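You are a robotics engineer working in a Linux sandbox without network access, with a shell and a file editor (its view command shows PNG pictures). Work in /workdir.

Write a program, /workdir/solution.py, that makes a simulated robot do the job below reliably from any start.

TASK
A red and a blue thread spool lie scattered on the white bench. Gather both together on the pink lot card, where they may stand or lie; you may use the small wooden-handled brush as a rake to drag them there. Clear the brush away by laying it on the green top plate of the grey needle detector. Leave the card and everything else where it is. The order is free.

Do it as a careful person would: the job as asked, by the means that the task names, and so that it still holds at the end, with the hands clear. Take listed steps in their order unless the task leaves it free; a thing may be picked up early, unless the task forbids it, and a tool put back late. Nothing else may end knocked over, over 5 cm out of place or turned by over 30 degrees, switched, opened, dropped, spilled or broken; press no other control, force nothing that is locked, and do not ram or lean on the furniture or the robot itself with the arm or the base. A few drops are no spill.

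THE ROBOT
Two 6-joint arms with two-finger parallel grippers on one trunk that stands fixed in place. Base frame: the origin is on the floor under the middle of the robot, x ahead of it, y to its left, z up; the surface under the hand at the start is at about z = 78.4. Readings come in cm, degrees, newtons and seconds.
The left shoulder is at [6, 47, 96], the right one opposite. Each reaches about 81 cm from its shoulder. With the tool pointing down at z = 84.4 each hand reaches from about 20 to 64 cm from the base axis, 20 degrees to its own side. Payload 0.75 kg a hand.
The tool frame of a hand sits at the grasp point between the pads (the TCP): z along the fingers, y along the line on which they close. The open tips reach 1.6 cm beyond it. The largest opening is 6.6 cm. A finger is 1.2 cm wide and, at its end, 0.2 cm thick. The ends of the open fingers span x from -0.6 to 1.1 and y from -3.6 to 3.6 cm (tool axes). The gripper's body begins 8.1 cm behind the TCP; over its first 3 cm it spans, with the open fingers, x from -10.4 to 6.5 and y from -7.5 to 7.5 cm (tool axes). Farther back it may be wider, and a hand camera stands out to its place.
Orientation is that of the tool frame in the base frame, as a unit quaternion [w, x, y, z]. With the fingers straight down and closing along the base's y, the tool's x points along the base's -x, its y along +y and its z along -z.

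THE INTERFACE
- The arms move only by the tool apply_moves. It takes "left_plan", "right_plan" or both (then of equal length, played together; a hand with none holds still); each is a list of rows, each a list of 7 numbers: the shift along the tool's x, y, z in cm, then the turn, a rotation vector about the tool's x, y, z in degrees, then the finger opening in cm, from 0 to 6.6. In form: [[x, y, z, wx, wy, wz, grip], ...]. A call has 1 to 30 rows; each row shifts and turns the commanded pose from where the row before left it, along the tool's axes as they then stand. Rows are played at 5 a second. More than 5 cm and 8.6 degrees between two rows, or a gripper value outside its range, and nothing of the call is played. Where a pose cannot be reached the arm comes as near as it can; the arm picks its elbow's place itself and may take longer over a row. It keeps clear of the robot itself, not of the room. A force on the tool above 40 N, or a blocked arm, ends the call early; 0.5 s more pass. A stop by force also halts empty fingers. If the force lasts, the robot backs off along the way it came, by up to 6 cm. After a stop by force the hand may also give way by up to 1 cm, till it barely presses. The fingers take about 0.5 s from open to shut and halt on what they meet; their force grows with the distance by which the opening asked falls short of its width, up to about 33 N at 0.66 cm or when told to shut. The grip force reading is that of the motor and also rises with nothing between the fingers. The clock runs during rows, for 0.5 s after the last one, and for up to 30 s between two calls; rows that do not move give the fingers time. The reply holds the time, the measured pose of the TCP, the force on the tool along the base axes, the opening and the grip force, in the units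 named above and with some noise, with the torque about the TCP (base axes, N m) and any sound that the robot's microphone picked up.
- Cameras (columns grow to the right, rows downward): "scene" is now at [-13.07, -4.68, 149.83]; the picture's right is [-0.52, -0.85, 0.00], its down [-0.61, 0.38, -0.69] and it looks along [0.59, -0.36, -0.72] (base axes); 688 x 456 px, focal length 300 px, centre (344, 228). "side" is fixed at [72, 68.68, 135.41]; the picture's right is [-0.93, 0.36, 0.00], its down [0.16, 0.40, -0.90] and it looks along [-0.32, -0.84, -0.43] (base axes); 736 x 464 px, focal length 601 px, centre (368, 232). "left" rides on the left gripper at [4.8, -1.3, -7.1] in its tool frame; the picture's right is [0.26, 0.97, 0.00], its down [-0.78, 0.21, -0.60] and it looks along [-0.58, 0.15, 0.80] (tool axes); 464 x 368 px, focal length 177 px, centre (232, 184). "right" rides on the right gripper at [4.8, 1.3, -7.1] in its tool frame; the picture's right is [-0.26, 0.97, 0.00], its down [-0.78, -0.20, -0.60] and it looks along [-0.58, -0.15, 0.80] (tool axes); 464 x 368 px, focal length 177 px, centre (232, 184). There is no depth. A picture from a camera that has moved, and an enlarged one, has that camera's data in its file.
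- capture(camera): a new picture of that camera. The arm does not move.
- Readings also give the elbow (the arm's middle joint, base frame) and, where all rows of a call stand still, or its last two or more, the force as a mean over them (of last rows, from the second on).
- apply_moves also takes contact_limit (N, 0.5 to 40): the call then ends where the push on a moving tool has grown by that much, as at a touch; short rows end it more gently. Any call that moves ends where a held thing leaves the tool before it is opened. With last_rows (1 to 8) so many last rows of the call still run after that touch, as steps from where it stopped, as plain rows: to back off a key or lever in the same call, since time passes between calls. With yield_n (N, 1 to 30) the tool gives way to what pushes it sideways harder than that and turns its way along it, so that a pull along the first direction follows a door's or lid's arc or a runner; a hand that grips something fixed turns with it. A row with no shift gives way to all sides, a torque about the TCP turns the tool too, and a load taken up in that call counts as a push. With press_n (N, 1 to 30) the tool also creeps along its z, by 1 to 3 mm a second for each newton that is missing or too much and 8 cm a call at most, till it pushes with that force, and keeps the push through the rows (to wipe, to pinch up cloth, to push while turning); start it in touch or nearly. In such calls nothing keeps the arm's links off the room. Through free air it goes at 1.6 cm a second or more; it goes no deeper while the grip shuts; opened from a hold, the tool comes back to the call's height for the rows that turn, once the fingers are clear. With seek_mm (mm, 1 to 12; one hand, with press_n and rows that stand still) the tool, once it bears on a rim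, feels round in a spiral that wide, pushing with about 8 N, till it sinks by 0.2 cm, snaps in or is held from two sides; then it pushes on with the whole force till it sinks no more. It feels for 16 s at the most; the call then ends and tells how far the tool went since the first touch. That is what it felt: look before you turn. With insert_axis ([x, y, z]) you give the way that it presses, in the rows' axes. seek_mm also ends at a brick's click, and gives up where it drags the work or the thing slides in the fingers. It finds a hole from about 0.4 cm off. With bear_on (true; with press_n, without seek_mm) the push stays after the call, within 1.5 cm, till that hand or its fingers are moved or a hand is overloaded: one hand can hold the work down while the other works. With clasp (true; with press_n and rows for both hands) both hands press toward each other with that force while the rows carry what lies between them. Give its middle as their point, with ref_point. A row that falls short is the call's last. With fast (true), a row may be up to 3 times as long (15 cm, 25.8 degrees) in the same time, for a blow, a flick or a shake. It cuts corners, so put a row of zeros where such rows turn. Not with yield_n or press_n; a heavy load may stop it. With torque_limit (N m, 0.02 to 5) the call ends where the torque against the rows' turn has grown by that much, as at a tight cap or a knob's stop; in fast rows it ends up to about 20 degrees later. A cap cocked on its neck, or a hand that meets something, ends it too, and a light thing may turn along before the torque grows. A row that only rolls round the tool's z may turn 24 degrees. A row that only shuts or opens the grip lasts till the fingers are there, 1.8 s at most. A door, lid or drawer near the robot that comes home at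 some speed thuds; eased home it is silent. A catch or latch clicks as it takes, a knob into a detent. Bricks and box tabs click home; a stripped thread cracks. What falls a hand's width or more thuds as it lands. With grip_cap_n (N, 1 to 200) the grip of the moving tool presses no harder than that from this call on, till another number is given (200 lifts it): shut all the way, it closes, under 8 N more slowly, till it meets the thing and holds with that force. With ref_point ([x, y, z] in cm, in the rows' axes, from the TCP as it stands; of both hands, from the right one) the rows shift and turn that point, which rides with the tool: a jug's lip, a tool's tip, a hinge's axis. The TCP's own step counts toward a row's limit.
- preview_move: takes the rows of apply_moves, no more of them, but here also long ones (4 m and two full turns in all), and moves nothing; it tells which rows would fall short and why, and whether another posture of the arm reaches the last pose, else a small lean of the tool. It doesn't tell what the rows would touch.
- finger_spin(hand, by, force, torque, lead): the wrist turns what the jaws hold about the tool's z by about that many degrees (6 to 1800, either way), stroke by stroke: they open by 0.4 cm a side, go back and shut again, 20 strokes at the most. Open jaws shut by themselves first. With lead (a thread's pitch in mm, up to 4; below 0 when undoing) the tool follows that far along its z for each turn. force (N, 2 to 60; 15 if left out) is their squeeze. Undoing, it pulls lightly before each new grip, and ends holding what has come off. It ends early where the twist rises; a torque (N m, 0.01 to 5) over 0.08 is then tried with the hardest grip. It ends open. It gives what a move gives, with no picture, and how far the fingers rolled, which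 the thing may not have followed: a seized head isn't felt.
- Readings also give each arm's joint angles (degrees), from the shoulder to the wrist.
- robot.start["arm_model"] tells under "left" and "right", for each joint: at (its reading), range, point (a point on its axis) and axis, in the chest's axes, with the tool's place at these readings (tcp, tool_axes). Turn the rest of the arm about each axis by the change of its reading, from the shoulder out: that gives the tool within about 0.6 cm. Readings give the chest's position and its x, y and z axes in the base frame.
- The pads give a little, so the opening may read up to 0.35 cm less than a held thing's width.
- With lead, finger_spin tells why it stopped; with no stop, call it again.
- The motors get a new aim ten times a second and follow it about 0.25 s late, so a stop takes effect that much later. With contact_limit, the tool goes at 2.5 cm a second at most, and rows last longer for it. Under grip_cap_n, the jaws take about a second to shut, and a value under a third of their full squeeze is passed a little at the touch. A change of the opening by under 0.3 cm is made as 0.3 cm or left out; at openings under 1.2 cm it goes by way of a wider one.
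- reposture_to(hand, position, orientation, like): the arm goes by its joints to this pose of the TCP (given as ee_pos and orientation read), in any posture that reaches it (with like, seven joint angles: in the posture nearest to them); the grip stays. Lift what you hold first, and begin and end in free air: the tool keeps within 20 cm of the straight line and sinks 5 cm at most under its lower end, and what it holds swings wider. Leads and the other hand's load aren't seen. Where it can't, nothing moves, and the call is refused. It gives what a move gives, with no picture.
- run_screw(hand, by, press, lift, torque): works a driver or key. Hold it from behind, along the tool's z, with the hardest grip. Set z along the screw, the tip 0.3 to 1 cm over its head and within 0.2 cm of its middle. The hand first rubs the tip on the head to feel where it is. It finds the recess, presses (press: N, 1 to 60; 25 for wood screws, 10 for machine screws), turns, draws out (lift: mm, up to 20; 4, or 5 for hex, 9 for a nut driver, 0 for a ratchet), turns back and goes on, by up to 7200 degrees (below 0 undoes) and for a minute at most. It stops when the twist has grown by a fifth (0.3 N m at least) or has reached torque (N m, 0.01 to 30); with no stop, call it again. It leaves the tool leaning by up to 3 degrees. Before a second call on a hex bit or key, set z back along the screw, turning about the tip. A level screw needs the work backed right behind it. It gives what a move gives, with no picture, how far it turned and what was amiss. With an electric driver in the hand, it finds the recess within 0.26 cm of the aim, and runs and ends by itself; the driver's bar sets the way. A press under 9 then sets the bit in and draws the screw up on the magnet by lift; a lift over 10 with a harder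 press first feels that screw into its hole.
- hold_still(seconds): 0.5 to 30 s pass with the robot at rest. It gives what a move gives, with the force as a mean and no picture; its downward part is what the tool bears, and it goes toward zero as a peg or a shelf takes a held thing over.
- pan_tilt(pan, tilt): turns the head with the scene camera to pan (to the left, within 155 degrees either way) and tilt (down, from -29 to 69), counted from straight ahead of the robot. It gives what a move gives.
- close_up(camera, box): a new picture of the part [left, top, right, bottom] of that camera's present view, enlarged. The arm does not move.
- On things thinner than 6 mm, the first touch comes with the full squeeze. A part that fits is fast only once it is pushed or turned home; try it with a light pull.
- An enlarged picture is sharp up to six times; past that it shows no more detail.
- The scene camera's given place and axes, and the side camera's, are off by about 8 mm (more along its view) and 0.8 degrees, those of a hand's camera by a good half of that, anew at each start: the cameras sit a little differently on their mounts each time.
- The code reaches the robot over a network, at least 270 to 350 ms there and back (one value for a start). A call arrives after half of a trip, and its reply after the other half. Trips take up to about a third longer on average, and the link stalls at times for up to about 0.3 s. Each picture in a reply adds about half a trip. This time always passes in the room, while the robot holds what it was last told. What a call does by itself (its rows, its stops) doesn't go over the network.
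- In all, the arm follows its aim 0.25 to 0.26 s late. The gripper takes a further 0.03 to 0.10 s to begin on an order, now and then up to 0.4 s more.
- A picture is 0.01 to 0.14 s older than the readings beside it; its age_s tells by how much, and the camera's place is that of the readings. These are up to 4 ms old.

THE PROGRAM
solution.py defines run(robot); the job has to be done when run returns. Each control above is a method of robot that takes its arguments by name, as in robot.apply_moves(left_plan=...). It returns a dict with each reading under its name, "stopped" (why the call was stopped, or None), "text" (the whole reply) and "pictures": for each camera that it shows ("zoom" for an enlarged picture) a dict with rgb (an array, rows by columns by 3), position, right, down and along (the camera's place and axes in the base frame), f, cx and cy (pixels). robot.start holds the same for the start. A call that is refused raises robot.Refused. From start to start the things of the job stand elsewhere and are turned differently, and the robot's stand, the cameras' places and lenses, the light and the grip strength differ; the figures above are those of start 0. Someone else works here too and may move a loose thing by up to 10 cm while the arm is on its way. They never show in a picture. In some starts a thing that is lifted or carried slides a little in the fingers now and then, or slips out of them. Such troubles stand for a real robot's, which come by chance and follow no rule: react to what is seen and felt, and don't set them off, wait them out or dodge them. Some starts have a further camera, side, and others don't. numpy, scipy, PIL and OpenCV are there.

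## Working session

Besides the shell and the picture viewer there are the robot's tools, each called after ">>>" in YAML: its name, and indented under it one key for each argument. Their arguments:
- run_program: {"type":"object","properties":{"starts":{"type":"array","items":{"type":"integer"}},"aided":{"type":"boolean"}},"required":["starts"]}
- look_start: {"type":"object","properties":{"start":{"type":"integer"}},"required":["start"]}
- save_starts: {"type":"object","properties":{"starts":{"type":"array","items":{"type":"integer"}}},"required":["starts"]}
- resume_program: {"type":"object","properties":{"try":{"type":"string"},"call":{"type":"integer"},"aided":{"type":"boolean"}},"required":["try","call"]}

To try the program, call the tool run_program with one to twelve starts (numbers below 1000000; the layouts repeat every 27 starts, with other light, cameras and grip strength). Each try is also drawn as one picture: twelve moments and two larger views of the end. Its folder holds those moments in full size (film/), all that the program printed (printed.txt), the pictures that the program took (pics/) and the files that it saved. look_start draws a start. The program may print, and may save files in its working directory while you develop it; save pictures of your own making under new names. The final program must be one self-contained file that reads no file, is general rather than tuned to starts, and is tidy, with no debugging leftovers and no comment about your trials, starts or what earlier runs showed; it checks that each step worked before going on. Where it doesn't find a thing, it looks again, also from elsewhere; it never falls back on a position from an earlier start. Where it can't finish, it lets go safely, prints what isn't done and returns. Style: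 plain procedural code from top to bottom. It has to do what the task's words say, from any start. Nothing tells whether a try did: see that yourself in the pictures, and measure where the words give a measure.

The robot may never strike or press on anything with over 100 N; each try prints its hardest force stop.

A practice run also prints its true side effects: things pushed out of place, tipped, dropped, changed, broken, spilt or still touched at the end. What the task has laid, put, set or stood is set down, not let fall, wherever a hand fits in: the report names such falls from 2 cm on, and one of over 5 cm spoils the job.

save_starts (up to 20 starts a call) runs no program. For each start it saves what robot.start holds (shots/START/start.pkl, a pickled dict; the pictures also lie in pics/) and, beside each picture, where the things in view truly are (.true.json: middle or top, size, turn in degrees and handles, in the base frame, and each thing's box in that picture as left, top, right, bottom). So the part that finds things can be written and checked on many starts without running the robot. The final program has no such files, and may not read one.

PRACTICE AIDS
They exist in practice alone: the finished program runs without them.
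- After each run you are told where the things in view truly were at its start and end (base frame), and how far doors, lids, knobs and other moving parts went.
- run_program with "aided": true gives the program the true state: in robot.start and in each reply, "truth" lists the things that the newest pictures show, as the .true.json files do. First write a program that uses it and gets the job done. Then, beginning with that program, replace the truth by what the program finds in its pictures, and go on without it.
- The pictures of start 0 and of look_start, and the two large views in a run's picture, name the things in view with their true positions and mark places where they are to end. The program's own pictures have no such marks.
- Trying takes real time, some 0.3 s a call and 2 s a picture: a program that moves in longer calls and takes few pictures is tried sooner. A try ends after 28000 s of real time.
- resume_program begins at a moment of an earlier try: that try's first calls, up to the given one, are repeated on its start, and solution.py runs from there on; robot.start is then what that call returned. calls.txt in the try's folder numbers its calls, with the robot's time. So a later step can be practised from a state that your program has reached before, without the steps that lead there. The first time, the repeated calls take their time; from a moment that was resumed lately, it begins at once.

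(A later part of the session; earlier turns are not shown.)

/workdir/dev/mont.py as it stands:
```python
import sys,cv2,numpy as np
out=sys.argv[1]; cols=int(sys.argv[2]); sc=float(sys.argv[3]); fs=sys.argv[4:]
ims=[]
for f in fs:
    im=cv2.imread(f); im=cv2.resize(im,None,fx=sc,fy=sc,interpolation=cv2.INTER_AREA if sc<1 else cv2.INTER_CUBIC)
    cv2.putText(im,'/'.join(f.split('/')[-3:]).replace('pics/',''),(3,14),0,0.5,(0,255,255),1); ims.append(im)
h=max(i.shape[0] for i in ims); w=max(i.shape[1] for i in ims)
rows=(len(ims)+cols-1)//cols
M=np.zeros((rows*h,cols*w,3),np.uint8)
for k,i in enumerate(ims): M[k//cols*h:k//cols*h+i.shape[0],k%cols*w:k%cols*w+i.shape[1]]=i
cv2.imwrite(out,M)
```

```bash
cd /workdir; ls runs/003_start0 runs/003_start0/pics | head -80; cut -c1-420 runs/003_start0/printed.txt | head -62; cat runs/003_start0/calls.txt | cut -c1-150 | head -12
```

```text
runs/003_start0:
calls.txt
film
film.png
pics
printed.txt
solution.py

runs/003_start0/pics:
000_left.json
000_left.png
000_right.json
000_right.png
000_scene.json
000_scene.png
000_side.json
000_side.png
001_zoom.json
001_zoom.png
002_zoom.json
002_zoom.png
003_zoom.json
003_zoom.png
004_zoom.json
004_zoom.png
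005_zoom.json
005_zoom.png
006_zoom.json
006_zoom.png
007_zoom.json
007_zoom.png
031_scene.json
031_scene.png
['Refused', 'start']
[{'name': 'thread spool', 'centre': [42.3, 7.4, 80.5], 'size': [2.8, 2.8, 4.3], 'yaw': 151.0, 'tilt': 0, 'foot_top_z': [78.4, 82.7]}, {'name': 'lot card', 'top': [40.5, -7.4, 78.4], 'size': [12.0, 7.0], 'yaw': -76.0}, {'name': 'thread spool', 'centre': [29.5, 3.2, 80.5], 'size': [2.8, 2.8, 4.3], 'yaw': -90.0, 'tilt': 0, 'foot_top_z': [78.4, 82.7]}, {'name': 'suede brush', 'centre': [30.3, -40.7, 79.8], 'size': [16.0,
{'zoom': {'position': array([-13.07,  -4.68, 149.83]), 'right': array([-0.5235, -0.852 ,  0.    ]), 'down': array([-0.6127,  0.3765, -0.6949]), 'along': array([ 0.5921, -0.3638, -0.7191]), 'f': 1708.3, 'cx': 1204.7, 'cy': -182.4, 'age_s': 0.087, 'rgb': (456, 688, 3)}} ['stopped', 'text', '5.70 times; it has an f, cx and cy of its own', 'truth', 'pictures']
{'zoom': {'position': array([-13.07,  -4.68, 149.83]), 'right': array([-0.5235, -0.852 ,  0.    ]), 'down': array([-0.6127,  0.3765, -0.6949]), 'along': array([ 0.5921, -0.3638, -0.7191]), 'f': 1708.3, 'cx': 195.8, 'cy': 68.4, 'age_s': 0.093, 'rgb': (456, 688, 3)}} ['stopped', 'text', '5.70 times; it has an f, cx and cy of its own', 'truth', 'pictures']
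{'zoom': {'position': array([ 72.  ,  68.68, 135.41]), 'right': array([-0.9331,  0.3596,  0.    ]), 'down': array([ 0.1554,  0.4034, -0.9017]), 'along': array([-0.3242, -0.8414, -0.4323]), 'f': 3486.0, 'cx': 379.6, 'cy': 249.4, 'age_s': 0.079, 'rgb': (464, 736, 3)}} ['stopped', 'text', '5.80 times; it has an f, cx and cy of its own', 'truth', 'pictures']
{'zoom': {'position': array([ 72.  ,  68.68, 135.41]), 'right': array([-0.9331,  0.3596,  0.    ]), 'down': array([ 0.1554,  0.4034, -0.9017]), 'along': array([-0.3242, -0.8414, -0.4323]), 'f': 3486.0, 'cx': -84.4, 'cy': -487.2, 'age_s': 0.086, 'rgb': (464, 736, 3)}} ['stopped', 'text', '5.80 times; it has an f, cx and cy of its own', 'truth', 'pictures']
{'zoom': {'position': array([ 72.  ,  68.68, 135.41]), 'right': array([-0.9331,  0.3596,  0.    ]), 'down': array([ 0.1554,  0.4034, -0.9017]), 'along': array([-0.3242, -0.8414, -0.4323]), 'f': 1394.4, 'cx': 136.0, 'cy': 413.0, 'age_s': 0.079, 'rgb': (464, 736, 3)}} ['stopped', 'text', '2.32 times; it has an f, cx and cy of its own', 'truth', 'pictures']
{'zoom': {'position': array([ 72.  ,  68.68, 135.41]), 'right': array([-0.9331,  0.3596,  0.    ]), 'down': array([ 0.1554,  0.4034, -0.9017]), 'along': array([-0.3242, -0.8414, -0.4323]), 'f': 1340.5, 'cx': 555.3, 'cy': -53.4, 'age_s': 0.085, 'rgb': (464, 736, 3)}} ['stopped', 'text', '2.23 times; it has an f, cx and cy of its own', 'truth', 'pictures']
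{'zoom': {'position': array([-13.07,  -4.68, 149.83]), 'right': array([-0.5235, -0.852 ,  0.    ]), 'down': array([-0.6127,  0.3765, -0.6949]), 'along': array([ 0.5921, -0.3638, -0.7191]), 'f': 621.2, 'cx': 528.5, 'cy': 140.9, 'age_s': 0.099, 'rgb': (456, 688, 3)}} ['stopped', 'text', '2.07 times; it has an f, cx and cy of its own', 'truth', 'pictures']
2.07 times; it has an f, cx and cy of its own
zero 4.0 [34.68, 7.26, 101.99] [-0.004, 0.001, 1.0, 0.006] [6.3, -9.4, 5.3] [54.2, 28.1, 0.0, 57.4, 0.0, 95.3, 54.1] None []
time: 4.0
left_ee_pos: [34.68, 7.26, 101.99]
left_orientation: [-0.004, 0.001, 1.0, 0.006]
left_wrist_force: [6.3, -9.4, 5.3]
left_mean force: [6.79, -8.97, 6.04]
left_torque: [0.33, 0.34, -0.04]
left_finger_gap: 6.61
left_grasp_force: 0.1
left_joint angles: [54.2, 28.1, 0.0, 57.4, 0.0, 95.3, 54.1]
left_elbow: [17.3, 31.29, 119.59]
right_ee_pos: [35.68, -34.27, 106.23]
right_orientation: [-0.004, 0.001, 1.0, -0.001]
right_wrist_force: [4.3, 3.1, 4.4]
right_mean force: [3.94, 1.86, 4.14]
right_torque: [-0.25, 0.32, -0.03]
right_finger_gap: 6.61
right_grasp_force: 0.0
right_joint angles: [23.2, -6.6, 0.0, 97.2, 0.1, 89.9, 23.2]
right_elbow: [8.3, -45.98, 126.49]
left joints allow a turn about the tool's z of: [230.0, -120.0]
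chest position: [0.01, -0.0, 96.02]
chest axes: [[1.0, 0.0, 0.0], [0.0, 1.0, 0.0], [0.0, 0.0, 1.0]]
head pan, tilt: [-31.6, 46.0]
y+10 5.6 [34.75, 16.81, 101.5] [-0.01, 0.0, 1.0, 0.011] [13.1, -14.7, 5.5] [46.4, 12.6, 0.0, 82.2, 0.0, 86.8, 46.3] None []
zero 7.0 [34.72, 16.86, 101.45] [-0.01, 0.0, 1.0, 0.011] [13.9, -15.0, 5.3] [46.4, 12.5, 0.0, 82.4, 0.0, 86.8, 46.3] None []
up5 8.2 [34.7, 16.99, 106.0] [-0.011, 0.0, 1.0, 0.012] [-0.6, 1.3, -9.6] [46.3, 12.4, 0.0, 73.9, 0.0, 95.6, 46.2] None []
zero 9.6 [34.68, 16.99, 106.09] [-0.011, 0.0, 1.0, 0.012] [-0.4, -0.2, -9.4] [46.3, 12.4, 0.0, 73.7, 0.0, 95.8, 46.2] None []
down5 10.8 [34.72, 17.0, 101.64] [-0.01, 0.0, 1.0, 0.01] [12.9, -13.8, 5.3] [46.2, 12.2, 0.0, 82.5, 0.0, 86.9, 46.1] None []
up.2 11.7 [34.78, 17.03, 101.6] [-0.009, 0.0, 1.0, 0.009] [6.9, -7.2, 0.4] [46.2, 12.2, 0.0, 82.6, 0.0, 86.7, 46.1] None []
up.2 12.7 [34.66, 17.13, 101.61] [-0.011, 0.0, 1.0, 0.011] [-0.8, 1.1, -7.5] [46.2, 12.2, 0.0, 82.6, 0.0, 87.1, 46.1] None []
up.2 13.7 [34.63, 17.19, 101.67] [-0.013, 0.0, 1.0, 0.013] [-1.3, 0.3, -9.5] [46.2, 12.2, 0.0, 82.5, 0.0, 87.5, 46.1] None []
up.2 14.7 [34.64, 17.17, 101.82] [-0.012, 0.0, 1.0, 0.013] [-1.0, 0.7, -9.9] [46.1, 12.2, 0.0, 82.2, 0.0, 87.7, 46.1] None []
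x-.2 15.8 [34.63, 17.2, 101.93] [-0.012, 0.0, 1.0, 0.012] [3.2, -3.2, -5.9] [46.1, 12.1, 0.0, 82.2, 0.0, 87.8, 46.1] None []
x-.2 16.7 [34.52, 17.17, 102.16] [-0.01, 0.001, 1.0, 0.011] [10.1, -9.5, 0.5] [46.3, 11.7, 0.0, 82.2, 0.0, 87.8, 46.1] None []
x-.2 17.7 [34.33, 17.15, 102.3] [-0.01, 0.001, 1.0, 0.01] [13.8, -13.9, 4.6] [46.4, 11.4, 0.0, 82.4, 0.0, 87.8, 46.3] None []
x-.2 18.7 [34.11, 17.12, 102.26] [-0.01, 0.001, 1.0, 0.011] [13.5, -14.2, 4.0] [46.7, 11.2, 0.0, 82.7, 0.0, 87.8, 46.6] None []
{'stopped': None, 'text': 'left hand would fall short: row 1, 2 (row 1: the arm is stretched; short by 2.8 cm and 0.0 degrees; no clear posture reaches the last pose from here)', 'left hand would fall short': 'row 1, 2 (row 1: the arm is stretched; short by 2.8 cm and 0.0 degrees; no clear posture reaches the last pose from here)', 'truth': [{'name': 'thread spool', 'centre': [42.3, 7.4, 80.5], 'size': [2.8, 2.8, 4.3
{'stopped': None, 'text': 'every row is in reach', 'every row is in reach': '', 'truth': [{'name': 'thread spool', 'centre': [42.3, 7.4, 80.5], 'size': [2.8, 2.8, 4.3], 'yaw': 151.0, 'tilt': 0, 'foot_top_z': [78.4, 82.7]}, {'name': 'lot card', 'top': [40.5, -7.4, 78.4], 'size': [12.0, 7.0], 'yaw': -76.0}, {'name': 'thread spool', 'centre': [29.5, 3.2, 80.5], 'size': [2.8, 2.8, 4.3], 'yaw': -90.0, 'tilt': 0, 'foot_top
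repost 21.1 [30.64, 44.77, 117.46] [-0.008, 0.0, 1.0, 0.001] [11.8, -1.7, 7.9] [5.2, -16.6, 0.0, 85.1, 0.0, 112.4, 5.2] None []
time: 21.1
left_ee_pos: [30.64, 44.77, 117.46]
left_orientation: [-0.008, 0.0, 1.0, 0.001]
left_wrist_force: [11.8, -1.7, 7.9]
left_torque: [-0.14, -0.42, 0.0]
left_finger_gap: 6.61
left_grasp_force: 0.0
left_joint angles: [5.2, -16.6, 0.0, 85.1, 0.0, 112.4, 5.2]
left_elbow: [3.12, 47.28, 126.51]
right_ee_pos: [35.68, -34.26, 106.23]
right_orientation: [-0.004, 0.001, 1.0, -0.001]
right_wrist_force: [3.0, 1.8, 4.1]
1 0.2 s close_up
2 0.6 s close_up
3 1.1 s close_up
4 1.5 s close_up
5 2.0 s close_up
6 2.4 s close_up
7 2.9 s close_up
8 4.0 s apply_moves
9 5.6 s apply_moves
10 7.0 s apply_moves
11 8.2 s apply_moves
12 9.6 s apply_moves
```

```bash
cd /workdir; python3 dev/mont.py /tmp/m1.png 3 0.85 runs/003_start0/pics/00[1-7]_zoom.png runs/003_start0/pics/031_scene.png
```

```text
(no output)
```

View /tmp/m1.png

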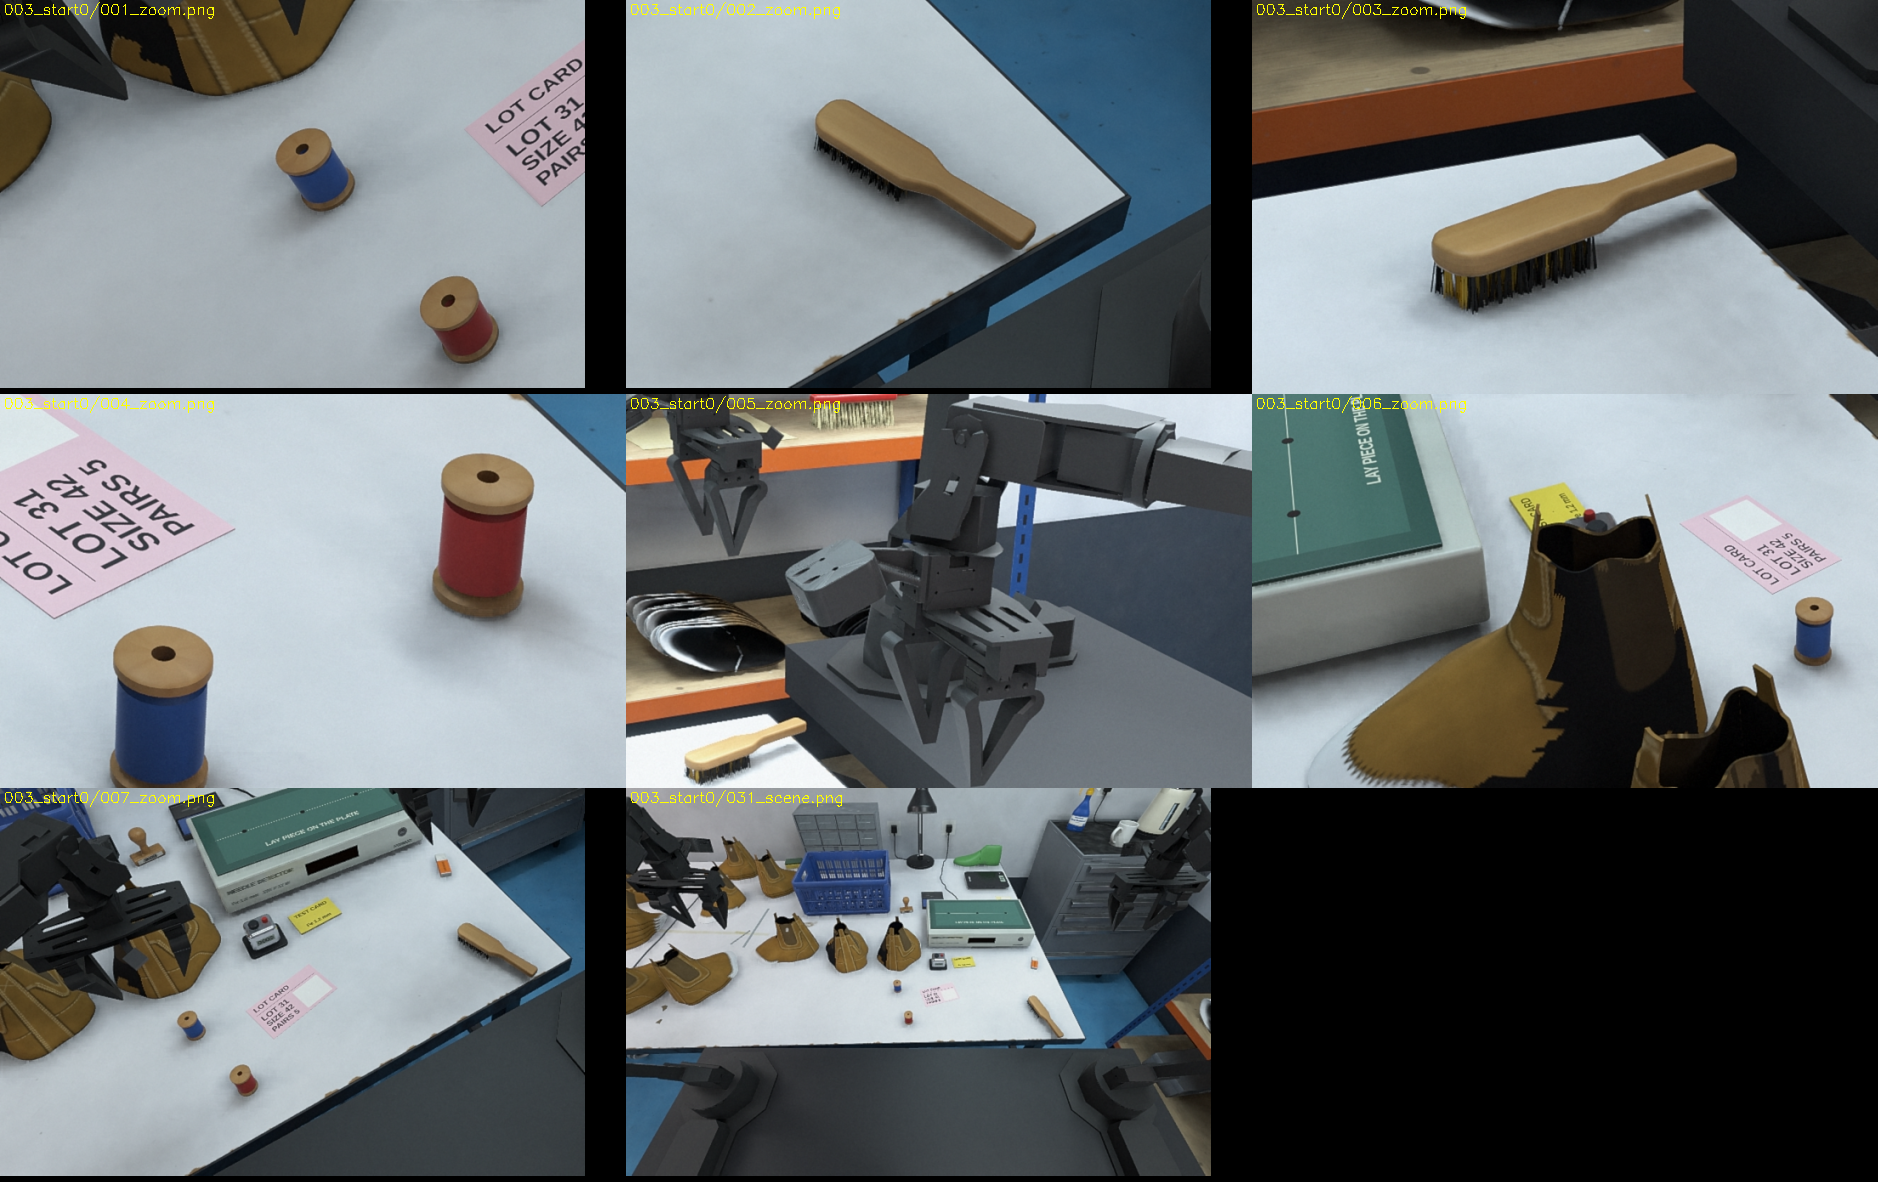

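```bash
cd /workdir; cat > dev/base.py <<'E'
import numpy as np, pickle, cv2
from scipy.spatial.transform import Rotation as Rot
SH={'left':np.array([6,47,96.]),'right':np.array([6,-47,96.])}
UP,FORE,HAND=30.59,30.0,19.97
def proj(p,X):
    d=np.asarray(X,float)-p['position']; z=d@p['along']
    return np.stack([p['cx']+p['f']*(d@p['right'])/z,p['cy']+p['f']*(d@p['down'])/z],-1)
def ori(yaw,tilt):
    return Rot.from_euler('ZY',[yaw,180-tilt],degrees=True).as_matrix()
def quat(R):
    q=Rot.from_matrix(R).as_quat(); return [float(q[3]),float(q[0]),float(q[1]),float(q[2])]
def pose(r,h):
    q=r[h+'_orientation']; return np.array(r[h+'_ee_pos']),Rot.from_quat([q[1],q[2],q[3],q[0]]).as_matrix()
def ik(h,p,R,sign=1):
    w=np.asarray(p)-HAND*R[:,2]-SH[h]; r=np.hypot(w[0],w[1]); d=np.linalg.norm(w)
    if d>UP+FORE-.05: return None
    a=np.arctan2(w[1],w[0]); e=np.arctan2(r,w[2])
    u=e-np.arccos((UP**2+d*d-FORE**2)/(2*UP*d)); f=e+np.arccos((FORE**2+d*d-UP**2)/(2*FORE*d))
    M=Rot.from_euler('ZY',[a,f]).as_matrix().T@R
    b=sign*np.arccos(np.clip(M[2,2],-1,1)); q5=np.arctan2(sign*M[1,2],sign*M[0,2]); q7=np.arctan2(sign*M[2,1],-sign*M[2,0])
    q=np.degrees([a,u,0,f-u,q5,b,q7]); q[1]-=11.3;q[3]+=11.3
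    if h=='left': q[[0,4,6]]*=-1
    return q
E
cat dev/base.py - > solution.py <<'E'
def run(robot):
    s=robot.start
    for h in ('left','right'): print(ik(h,*pose(s,h)).round(1), s[h+'_joint angles'])
    card=[t for t in s['truth'] if t['name']=='lot card' and 'centre' in t][0]
    c=np.array(card['centre']); h='left' if c[1]>0 else 'right'; o='right' if h=='left' else 'left'
    robot.reposture_to(hand=o,position=[30,SH[o][1]*.93,118],orientation=[0,0,1,0])
    log=[]
    a=np.degrees(np.arctan2(*(c-SH[h])[1::-1]))
    for yaw,tilt,dz in [(0,0,14),(0,0,9),(-40,0,9),(0,20,9),(0,40,9),(0,40,14),(-40,40,10),(40,40,10),(0,0,14)]:
        R=ori(a+yaw,tilt); p=c+[0,0,dz]+np.array([np.cos(np.radians(a+yaw)),np.sin(np.radians(a+yaw)),0])*(2-tilt*.15)
        sols=[ik(h,p,R,g) for g in (1,-1)]
        if sols[0] is None: continue
        q=min(sols,key=lambda q:abs(q[4]))
        try: r=robot.reposture_to(hand=h,position=p.tolist(),orientation=quat(R),like=q.tolist())
        except robot.Refused as e: print('refused',e); continue
        r=robot.hold_still(seconds=.5)
        print(q.round(),r[h+'_joint angles'],(pose(r,h)[0]-p).round(2),r['time'])
        pic=robot.capture(camera=h)['pictures'][h]
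        log.append(dict(h=h,r=r,pic=pic,card=card,cmd=(p,R)))
    tips=[]
    for g in (6.6,4,2.5,0):
        r=robot.apply_moves(**{h+'_plan':[[0,0,0,0,0,0,g]]*3})
        tips.append((r,robot.close_up(camera=h,box=[116,60,348,244])['pictures']['zoom']))
    pickle.dump((log,tips),open('log.pkl','wb'))
E
```

```text
(no output)
```

>>> run_program:
  starts: [6,10,14,18]
  aided: true

```text
start 6: the program ran to its end; ended at 47 s after 36 calls; force stops 0; side effects: none; picture: runs/004_start6/film.png
truly, at the start (base frame, cm): thread spool middle [48.3, -2.6, 80.5], turned -174.0 degrees; lot card top [35.3, -34.2, 78.4], turned -118.0 degrees; thread spool middle [26.9, -4.6, 80.5], turned -98.0 degrees; suede brush middle [36.9, -49.2, 79.7], turned -17.0 degrees; detector plate top [77.8, -38.7, 86.5], turned -93.0 degrees; top boot upper from the right pile of two middle [55.0, 68.3, 85.9]; bottom boot upper from the right pile of two middle [55.1, 68.3, 85.0]; leather offcut middle [40.2, 75.6, 78.4], turned -103.0 degrees; leather offcut middle [45.5, 77.2, 78.4], turned -103.0 degrees; lot card middle [35.3, -34.2, 78.4], turned -115.0 degrees; single boot upper from beside the glue smear middle [71.3, 38.9, 85.0]; top boot upper from the left pile of two middle [53.1, 88.0, 85.9]; bottom boot upper from the left pile of two middle [53.3, 88.0, 85.0]; eraser middle [54.9, -55.9, 78.9], turned -23.0 degrees; detector power key middle [64.1, -53.9, 83.3], slid to -0.0 (shut 0.0, open 0.2); detector test card middle [58.1, -28.5, 78.6], turned -87.0 degrees
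truly, at the end (base frame, cm): thread spool middle [48.3, -2.6, 80.5], turned -174.0 degrees; lot card top [35.3, -34.2, 78.4], turned -118.0 degrees; thread spool middle [26.9, -4.6, 80.5], turned -98.0 degrees; suede brush middle [36.9, -49.2, 79.7], turned -17.0 degrees; detector plate top [77.8, -38.7, 86.5], turned -93.0 degrees; lot card middle [35.3, -34.2, 78.4], turned -115.0 degrees; detector test card middle [58.1, -28.5, 78.6], turned -87.0 degrees; count key middle [57.7, -17.7, 83.5], slid to -0.0 (shut 0.0, open 0.5); tally counter middle [57.7, -18.5, 80.7], turned -93.0 degrees; eraser middle [54.9, -55.9, 78.9], turned -23.0 degrees; needle detector middle [77.0, -38.7, 82.4], turned -93.0 degrees; single boot upper from beside the counter middle [64.8, -3.3, 85.0]
truly, parts that move: detector power key slides from 0 (shut) to 2 (open) mm: -0 at the start, -0 to -0 on the way, -0 at the end; count key slides from 0 (shut) to 5 (open) mm: -0 at the start, -0 to -0 on the way, -0 at the end; zero key slides from 0 (shut) to 5 (open) mm: -0 at the start, -0 to -0 on the way, -0 at the end
[-14.2   2.8   0.   96.9  -0.2  82.4 -14.2] [-14.2, 2.9, 0.0, 96.7, -0.2, 82.5, -14.2]
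[  9.4  -4.9   0.   81.7  -0.2 103.5   9.2] [9.4, -4.7, 0.0, 81.5, -0.2, 103.7, 9.2]
[ 24.   2.   0. 114.   0.  64.   0.] [23.6, 2.3, 0.0, 114.4, -0.2, 63.6, 0.0] [-0.05 -0.1  -0.08] 4.8
[ 24.   7.   0. 119.  -0.  54.  -0.] [23.6, 7.2, 0.0, 118.7, -0.2, 54.1, 0.1] [ 0.02 -0.05  0.03] 8.0
[ 21.   6.   0. 120.  -0.  54.  38.] [21.4, 7.2, 0.0, 119.6, 0.1, 54.0, 37.3] [-0.15 -0.02 -0.35] 11.4
[ 24.  -7.   0. 140.  -0.  27.   0.] [23.5, -5.7, 0.0, 139.9, 0.2, 27.4, -0.1] [-0.19 -0.14 -0.83] 15.0
[ 24. -17.   0. 160.  -0.  -2.  -0.] [23.5, -16.1, 0.0, 159.4, 0.7, -1.7, -0.8] [-0.16 -0.14 -0.61] 18.6
[ 24. -29.   0. 155.   0.  14.   0.] [23.6, -27.8, 0.0, 155.2, 0.3, 14.4, -0.4] [-0.46 -0.17 -1.  ] 21.9
[ 53.  -7.   0. 146. -61.  43. 117.] [52.9, -6.9, 0.0, 146.9, -61.1, 42.8, 116.8] [-0.32 -0.39 -0.32] 26.4
[  -6.   -7.    0.  146.   61.   43. -117.] [-5.8, -6.7, 0.0, 146.7, 61.0, 43.1, -117.1] [-0.42  0.01 -0.3 ] 32.5
[ 24.   2.   0. 114.   0.  64.   0.] [23.5, 2.3, 0.0, 115.0, -0.1, 63.3, -0.2] [-0.3  -0.25 -0.35] 37.1

start 10: the program ran to its end; ended at 44 s after 36 calls; force stops 0; side effects: none; picture: runs/004_start10/film.png
truly, at the start (base frame, cm): thread spool middle [37.9, 72.2, 79.4], turned -167.0 degrees; lot card top [32.4, 33.7, 77.4], turned -104.0 degrees; thread spool middle [35.7, 60.5, 79.4], turned 155.0 degrees; suede brush middle [45.8, 16.7, 78.7], turned 80.0 degrees; detector plate top [81.0, 33.2, 85.4], turned -84.0 degrees; lot card middle [32.4, 33.7, 77.3], turned -101.0 degrees; zero key middle [57.9, 48.6, 82.4], slid to -0.0 (shut 0.0, open 0.5); count key middle [57.6, 50.6, 82.4], slid to -0.0 (shut 0.0, open 0.5); tally counter middle [57.7, 49.8, 79.7], turned -84.0 degrees; detector test card middle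 [59.8, 40.0, 77.5], turned -78.0 degrees; eraser middle [61.3, 12.5, 77.9], turned -14.0 degrees; single boot upper from beside the counter middle [62.2, 66.0, 83.9]
truly, at the end (base frame, cm): thread spool middle [37.9, 72.2, 79.4], turned -167.0 degrees; lot card top [32.4, 33.7, 77.4], turned -104.0 degrees; thread spool middle [35.7, 60.5, 79.4], turned 155.0 degrees; suede brush middle [45.8, 16.7, 78.7], turned 80.0 degrees; detector plate top [81.0, 33.2, 85.4], turned -84.0 degrees; lot card middle [32.4, 33.7, 77.3], turned -101.0 degrees; zero key middle [57.9, 48.6, 82.4], slid to -0.0 (shut 0.0, open 0.5); detector test card middle [59.8, 40.0, 77.5], turned -78.0 degrees; count key middle [57.6, 50.6, 82.4], slid to -0.0 (shut 0.0, open 0.5); tally counter middle [57.7, 49.8, 79.7], turned -84.0 degrees; eraser middle [61.3, 12.5, 77.9], turned -14.0 degrees; detector power key middle [70.0, 16.0, 82.2], slid to -0.0 (shut 0.0, open 0.2); single boot upper from beside the counter middle [62.2, 66.0, 83.9]
truly, parts that move: zero key slides from 0 (shut) to 5 (open) mm: -0 at the start, -0 to -0 on the way, -0 at the end; count key slides from 0 (shut) to 5 (open) mm: -0 at the start, -0 to -0 on the way, -0 at the end; detector power key slides from 0 (shut) to 2 (open) mm: -0 at the start, -0 to -0 on the way, -0 at the end
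[  7.1 -11.6   0.   94.4  -0.1  98.    7. ] [7.0, -11.6, 0.0, 94.3, -0.1, 98.1, 7.0]
[6.470e+01 4.280e+01 0.000e+00 3.400e+01 1.000e-01 1.041e+02 6.460e+01] [64.7, 43.1, 0.0, 33.6, 0.1, 104.3, 64.6]
[ 27.  -1.   0. 121.  -0.  60.   0.] [26.7, -0.8, 0.0, 120.3, -0.1, 60.7, 0.4] [0.05 0.05 0.03] 5.1
[ 27.   5.   0. 125.   0.  50.   0.] [26.7, 4.9, 0.0, 124.6, -0.1, 50.6, 0.4] [0.04 0.04 0.  ] 8.0
[ 29.   4.   0. 126.   0.  50. -38.] [29.1, 5.0, 0.0, 125.7, 0.0, 50.3, -37.4] [-0.15  0.11 -0.44] 11.2
[ 27. -10.   0. 146.   0.  24.  -0.] [26.8, -8.4, 0.0, 145.2, 0.2, 24.6, -0.5] [-0.19  0.02 -0.57] 14.4
[ 27. -19.   0. 165.  -0.  -5.   0.] [26.8, -18.5, 0.0, 164.4, 0.9, -4.7, -1.0] [-0.1   0.03 -0.38] 17.7
[ 27. -33.   0. 160.   0.  14.  -0.] [26.8, -32.3, 0.0, 160.4, -0.9, 13.7, 1.1] [-0.51  0.28 -0.94] 20.8
[  -6.   -8.    0.  151.   63.   44. -123.] [-6.1, -7.9, 0.0, 151.4, 62.7, 43.5, -122.8] [-0.43 -0.07 -0.22] 25.1
[ 60.  -8.   0. 151. -63.  44. 123.] [59.6, -7.6, 0.0, 151.3, -62.8, 43.5, 123.1] [-0.21  0.39 -0.35] 31.0
[ 27.  -1.   0. 121.  -0.  60.   0.] [27.0, -0.9, 0.0, 121.4, -0.2, 60.2, 0.2] [-0.47  0.16 -0.41] 35.3

start 14: the program ran to its end; ended at 46 s after 36 calls; force stops 0; side effects: none; picture: runs/004_start14/film.png
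truly, at the start (base frame, cm): thread spool middle [51.3, 5.7, 79.4], turned 41.0 degrees; lot card top [33.3, -12.6, 77.3], turned 60.0 degrees; thread spool middle [30.3, 9.6, 79.4], turned 97.0 degrees; suede brush middle [37.8, -30.9, 78.7], turned 45.0 degrees; detector plate top [78.6, -29.1, 85.4], turned -95.0 degrees; top boot upper from the right pile of two middle [58.8, 78.5, 84.8]; bottom boot upper from the right pile of two middle [58.9, 78.4, 83.9]; leather offcut middle [44.2, 86.2, 77.4], turned -105.0 degrees; lot card middle [33.3, -12.6, 77.3], turned 63.0 degrees; leather offcut middle [49.6, 87.7, 77.4], turned -105.0 degrees; detector test card middle [59.2, -18.4, 77.5], turned -89.0 degrees; eraser middle [55.3, -45.7, 77.9], turned -25.0 degrees; top boot upper from the left pile of two middle [57.5, 98.3, 84.8]; tally counter middle [59.1, -8.3, 79.7], turned -95.0 degrees; single boot upper from beside the glue smear middle [74.3, 48.7, 83.9]
truly, at the end (base frame, cm): thread spool middle [51.3, 5.7, 79.4], turned 41.0 degrees; lot card top [33.3, -12.6, 77.3], turned 60.0 degrees; thread spool middle [30.3, 9.6, 79.4], turned 97.0 degrees; suede brush middle [37.8, -30.9, 78.7], turned 45.0 degrees; detector plate top [78.6, -29.1, 85.4], turned -95.0 degrees; lot card middle [33.3, -12.6, 77.3], turned 63.0 degrees; tally counter middle [59.1, -8.3, 79.7], turned -95.0 degrees; detector test card middle [59.2, -18.4, 77.5], turned -89.0 degrees; single boot upper from beside the counter middle [66.6, 6.6, 83.9]; eraser middle [55.3, -45.7, 77.9], turned -25.0 degrees
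truly, parts that move: detector power key slides from 0 (shut) to 2 (open) mm: -0 at the start, -0 to -0 on the way, -0 at the end; zero key slides from 0 (shut) to 5 (open) mm: -0 at the start, -0 to -0 on the way, -0 at the end; count key slides from 0 (shut) to 5 (open) mm: -0 at the start, -0 to -0 on the way, -0 at the end
[-29.3   2.5   0.   88.5  -0.1  91.2 -29.3] [-29.3, 2.5, 0.0, 88.5, -0.1, 91.2, -29.3]
[38.  -3.6  0.  85.  -0.1 99.  37.9] [38.0, -3.4, 0.0, 84.9, -0.1, 99.1, 37.9]
[52. 24.  0. 85.  0. 71. -0.] [51.4, 24.2, 0.0, 85.2, -0.1, 71.6, 0.2] [-0.   -0.25 -0.31] 4.7
[52. 27.  0. 89.  0. 63. -0.] [51.5, 27.9, 0.0, 89.1, -0.1, 63.6, 0.2] [ 0.01 -0.1  -0.12] 7.9
[50. 27.  0. 91. -0. 63. 38.] [50.1, 27.9, 0.0, 90.5, 0.1, 62.8, 37.9] [-0.21 -0.06 -0.78] 11.4
[ 52.  13.   0. 116.   0.  31.  -0.] [51.5, 15.3, 0.0, 115.5, -0.1, 31.3, 0.6] [-0.19 -0.35 -1.53] 15.1
[ 52.   5.   0. 137.  -0.  -2.   0.] [51.6, 7.1, 0.0, 136.8, 0.0, -1.9, -0.2] [-0.21 -0.25 -1.21] 18.8
[ 52.  -3.   0. 134.   0.   9.  -0.] [51.6, -1.2, 0.0, 134.7, 0.2, 8.9, -0.3] [-0.43 -0.5  -1.65] 22.1
[ 71.  12.   0. 124. -62.  39. 108.] [70.6, 11.9, 0.0, 124.8, -61.3, 38.6, 107.1] [-0.15 -0.47 -0.46] 26.4
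[  32.   12.    0.  124.   62.   39. -108.] [32.4, 12.0, 0.0, 124.7, 61.7, 38.9, -107.8] [-0.42 -0.21 -0.42] 32.1
[52. 24.  0. 85.  0. 71. -0.] [51.5, 24.1, 0.0, 86.0, 0.0, 70.9, -0.2] [-0.19 -0.35 -0.63] 36.6

start 18: the program crashed; ended at 0 s after 0 calls; force stops 0; side effects: none; picture: runs/004_start18/film.png
truly, at the start (base frame, cm): thread spool middle [46.0, 60.5, 79.2], turned 44.0 degrees; lot card top [35.2, 25.0, 77.1], turned -96.0 degrees; thread spool middle [24.5, 59.0, 79.2], turned -179.0 degrees; suede brush middle [35.4, 14.5, 78.5], turned -172.0 degrees; detector plate top [78.9, 25.5, 85.2], turned -82.0 degrees; count key middle [56.9, 47.2, 82.2], slid to -0.0 (shut 0.0, open 0.5); zero key middle [57.2, 45.2, 82.2], slid to -0.0 (shut 0.0, open 0.5); tally counter middle [57.0, 46.4, 79.5], turned -83.0 degrees; lot card middle [35.2, 25.0, 77.1], turned -93.0 degrees; detector test card middle [59.2, 36.6, 77.3], turned -77.0 degrees; single boot upper from beside the counter middle [61.3, 62.6, 83.7]; eraser middle [61.1, 9.1, 77.6], turned -13.0 degrees; detector power key middle [68.6, 7.8, 82.0], slid to -0.0 (shut 0.0, open 0.2)
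truly, at the end (base frame, cm): thread spool middle [46.0, 60.5, 79.2], turned 44.0 degrees; lot card top [35.2, 25.0, 77.1], turned -96.0 degrees; thread spool middle [24.5, 59.0, 79.2], turned -179.0 degrees; suede brush middle [35.4, 14.5, 78.5], turned -172.0 degrees; detector plate top [78.9, 25.5, 85.2], turned -82.0 degrees; count key middle [56.9, 47.2, 82.2], slid to -0.0 (shut 0.0, open 0.5); zero key middle [57.2, 45.2, 82.2], slid to -0.0 (shut 0.0, open 0.5); tally counter middle [57.0, 46.4, 79.5], turned -83.0 degrees; lot card middle [35.2, 25.0, 77.1], turned -93.0 degrees; detector test card middle [59.2, 36.6, 77.3], turned -77.0 degrees; single boot upper from beside the counter middle [61.3, 62.6, 83.7]; eraser middle [61.1, 9.1, 77.6], turned -13.0 degrees; detector power key middle [68.6, 7.8, 82.0], slid to -0.0 (shut 0.0, open 0.2)
truly, parts that move: count key slides from 0 (shut) to 5 (open) mm: -0 at the start, -0 to -0 on the way, -0 at the end; zero key slides from 0 (shut) to 5 (open) mm: -0 at the start, -0 to -0 on the way, -0 at the end; detector power key slides from 0 (shut) to 2 (open) mm: -0 at the start, -0 to -0 on the way, -0 at the end
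[  4.6  -8.3   0.  102.2  -0.2  86.6   4.5] [4.5, -8.1, 0.0, 102.0, -0.1, 86.7, 4.4]
Traceback (most recent call last):
  File "solution.py", line 26, in run
    for h in ('left','right'): print(ik(h,*pose(s,h)).round(1), s[h+'_joint angles'])
                                     ^^^^^^^^^^^^^^^^^^^^^^
AttributeError: 'NoneType' object has no attribute 'round'
```

```bash
cd /workdir; ls runs/004_start14 runs/004_start14/pics | tr '\n' ' '; python3 dev/mont.py /tmp/m1.png 5 0.8 $(ls runs/004_start14/pics/*_right.png | tail -9); python3 dev/mont.py /tmp/m2.png 4 1 runs/004_start14/pics/*zoom.png runs/004_start10/pics/*zoom.png
```

```text
runs/004_start14: calls.txt film film.png log.pkl pics printed.txt solution.py  runs/004_start14/pics: 000_left.json 000_left.png 000_right.json 000_right.png 000_scene.json 000_scene.png 000_side.json 000_side.png 004_right.json 004_right.png 008_right.json 008_right.png 012_right.json 012_right.png 015_right.json 015_right.png 019_right.json 019_right.png 022_right.json 022_right.png 026_right.json 026_right.png 030_right.json 030_right.png 034_right.json 034_right.png 036_zoom.json 036_zoom.png 038_zoom.json 038_zoom.png 041_zoom.json 041_zoom.png 043_zoom.json 043_zoom.png 
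```

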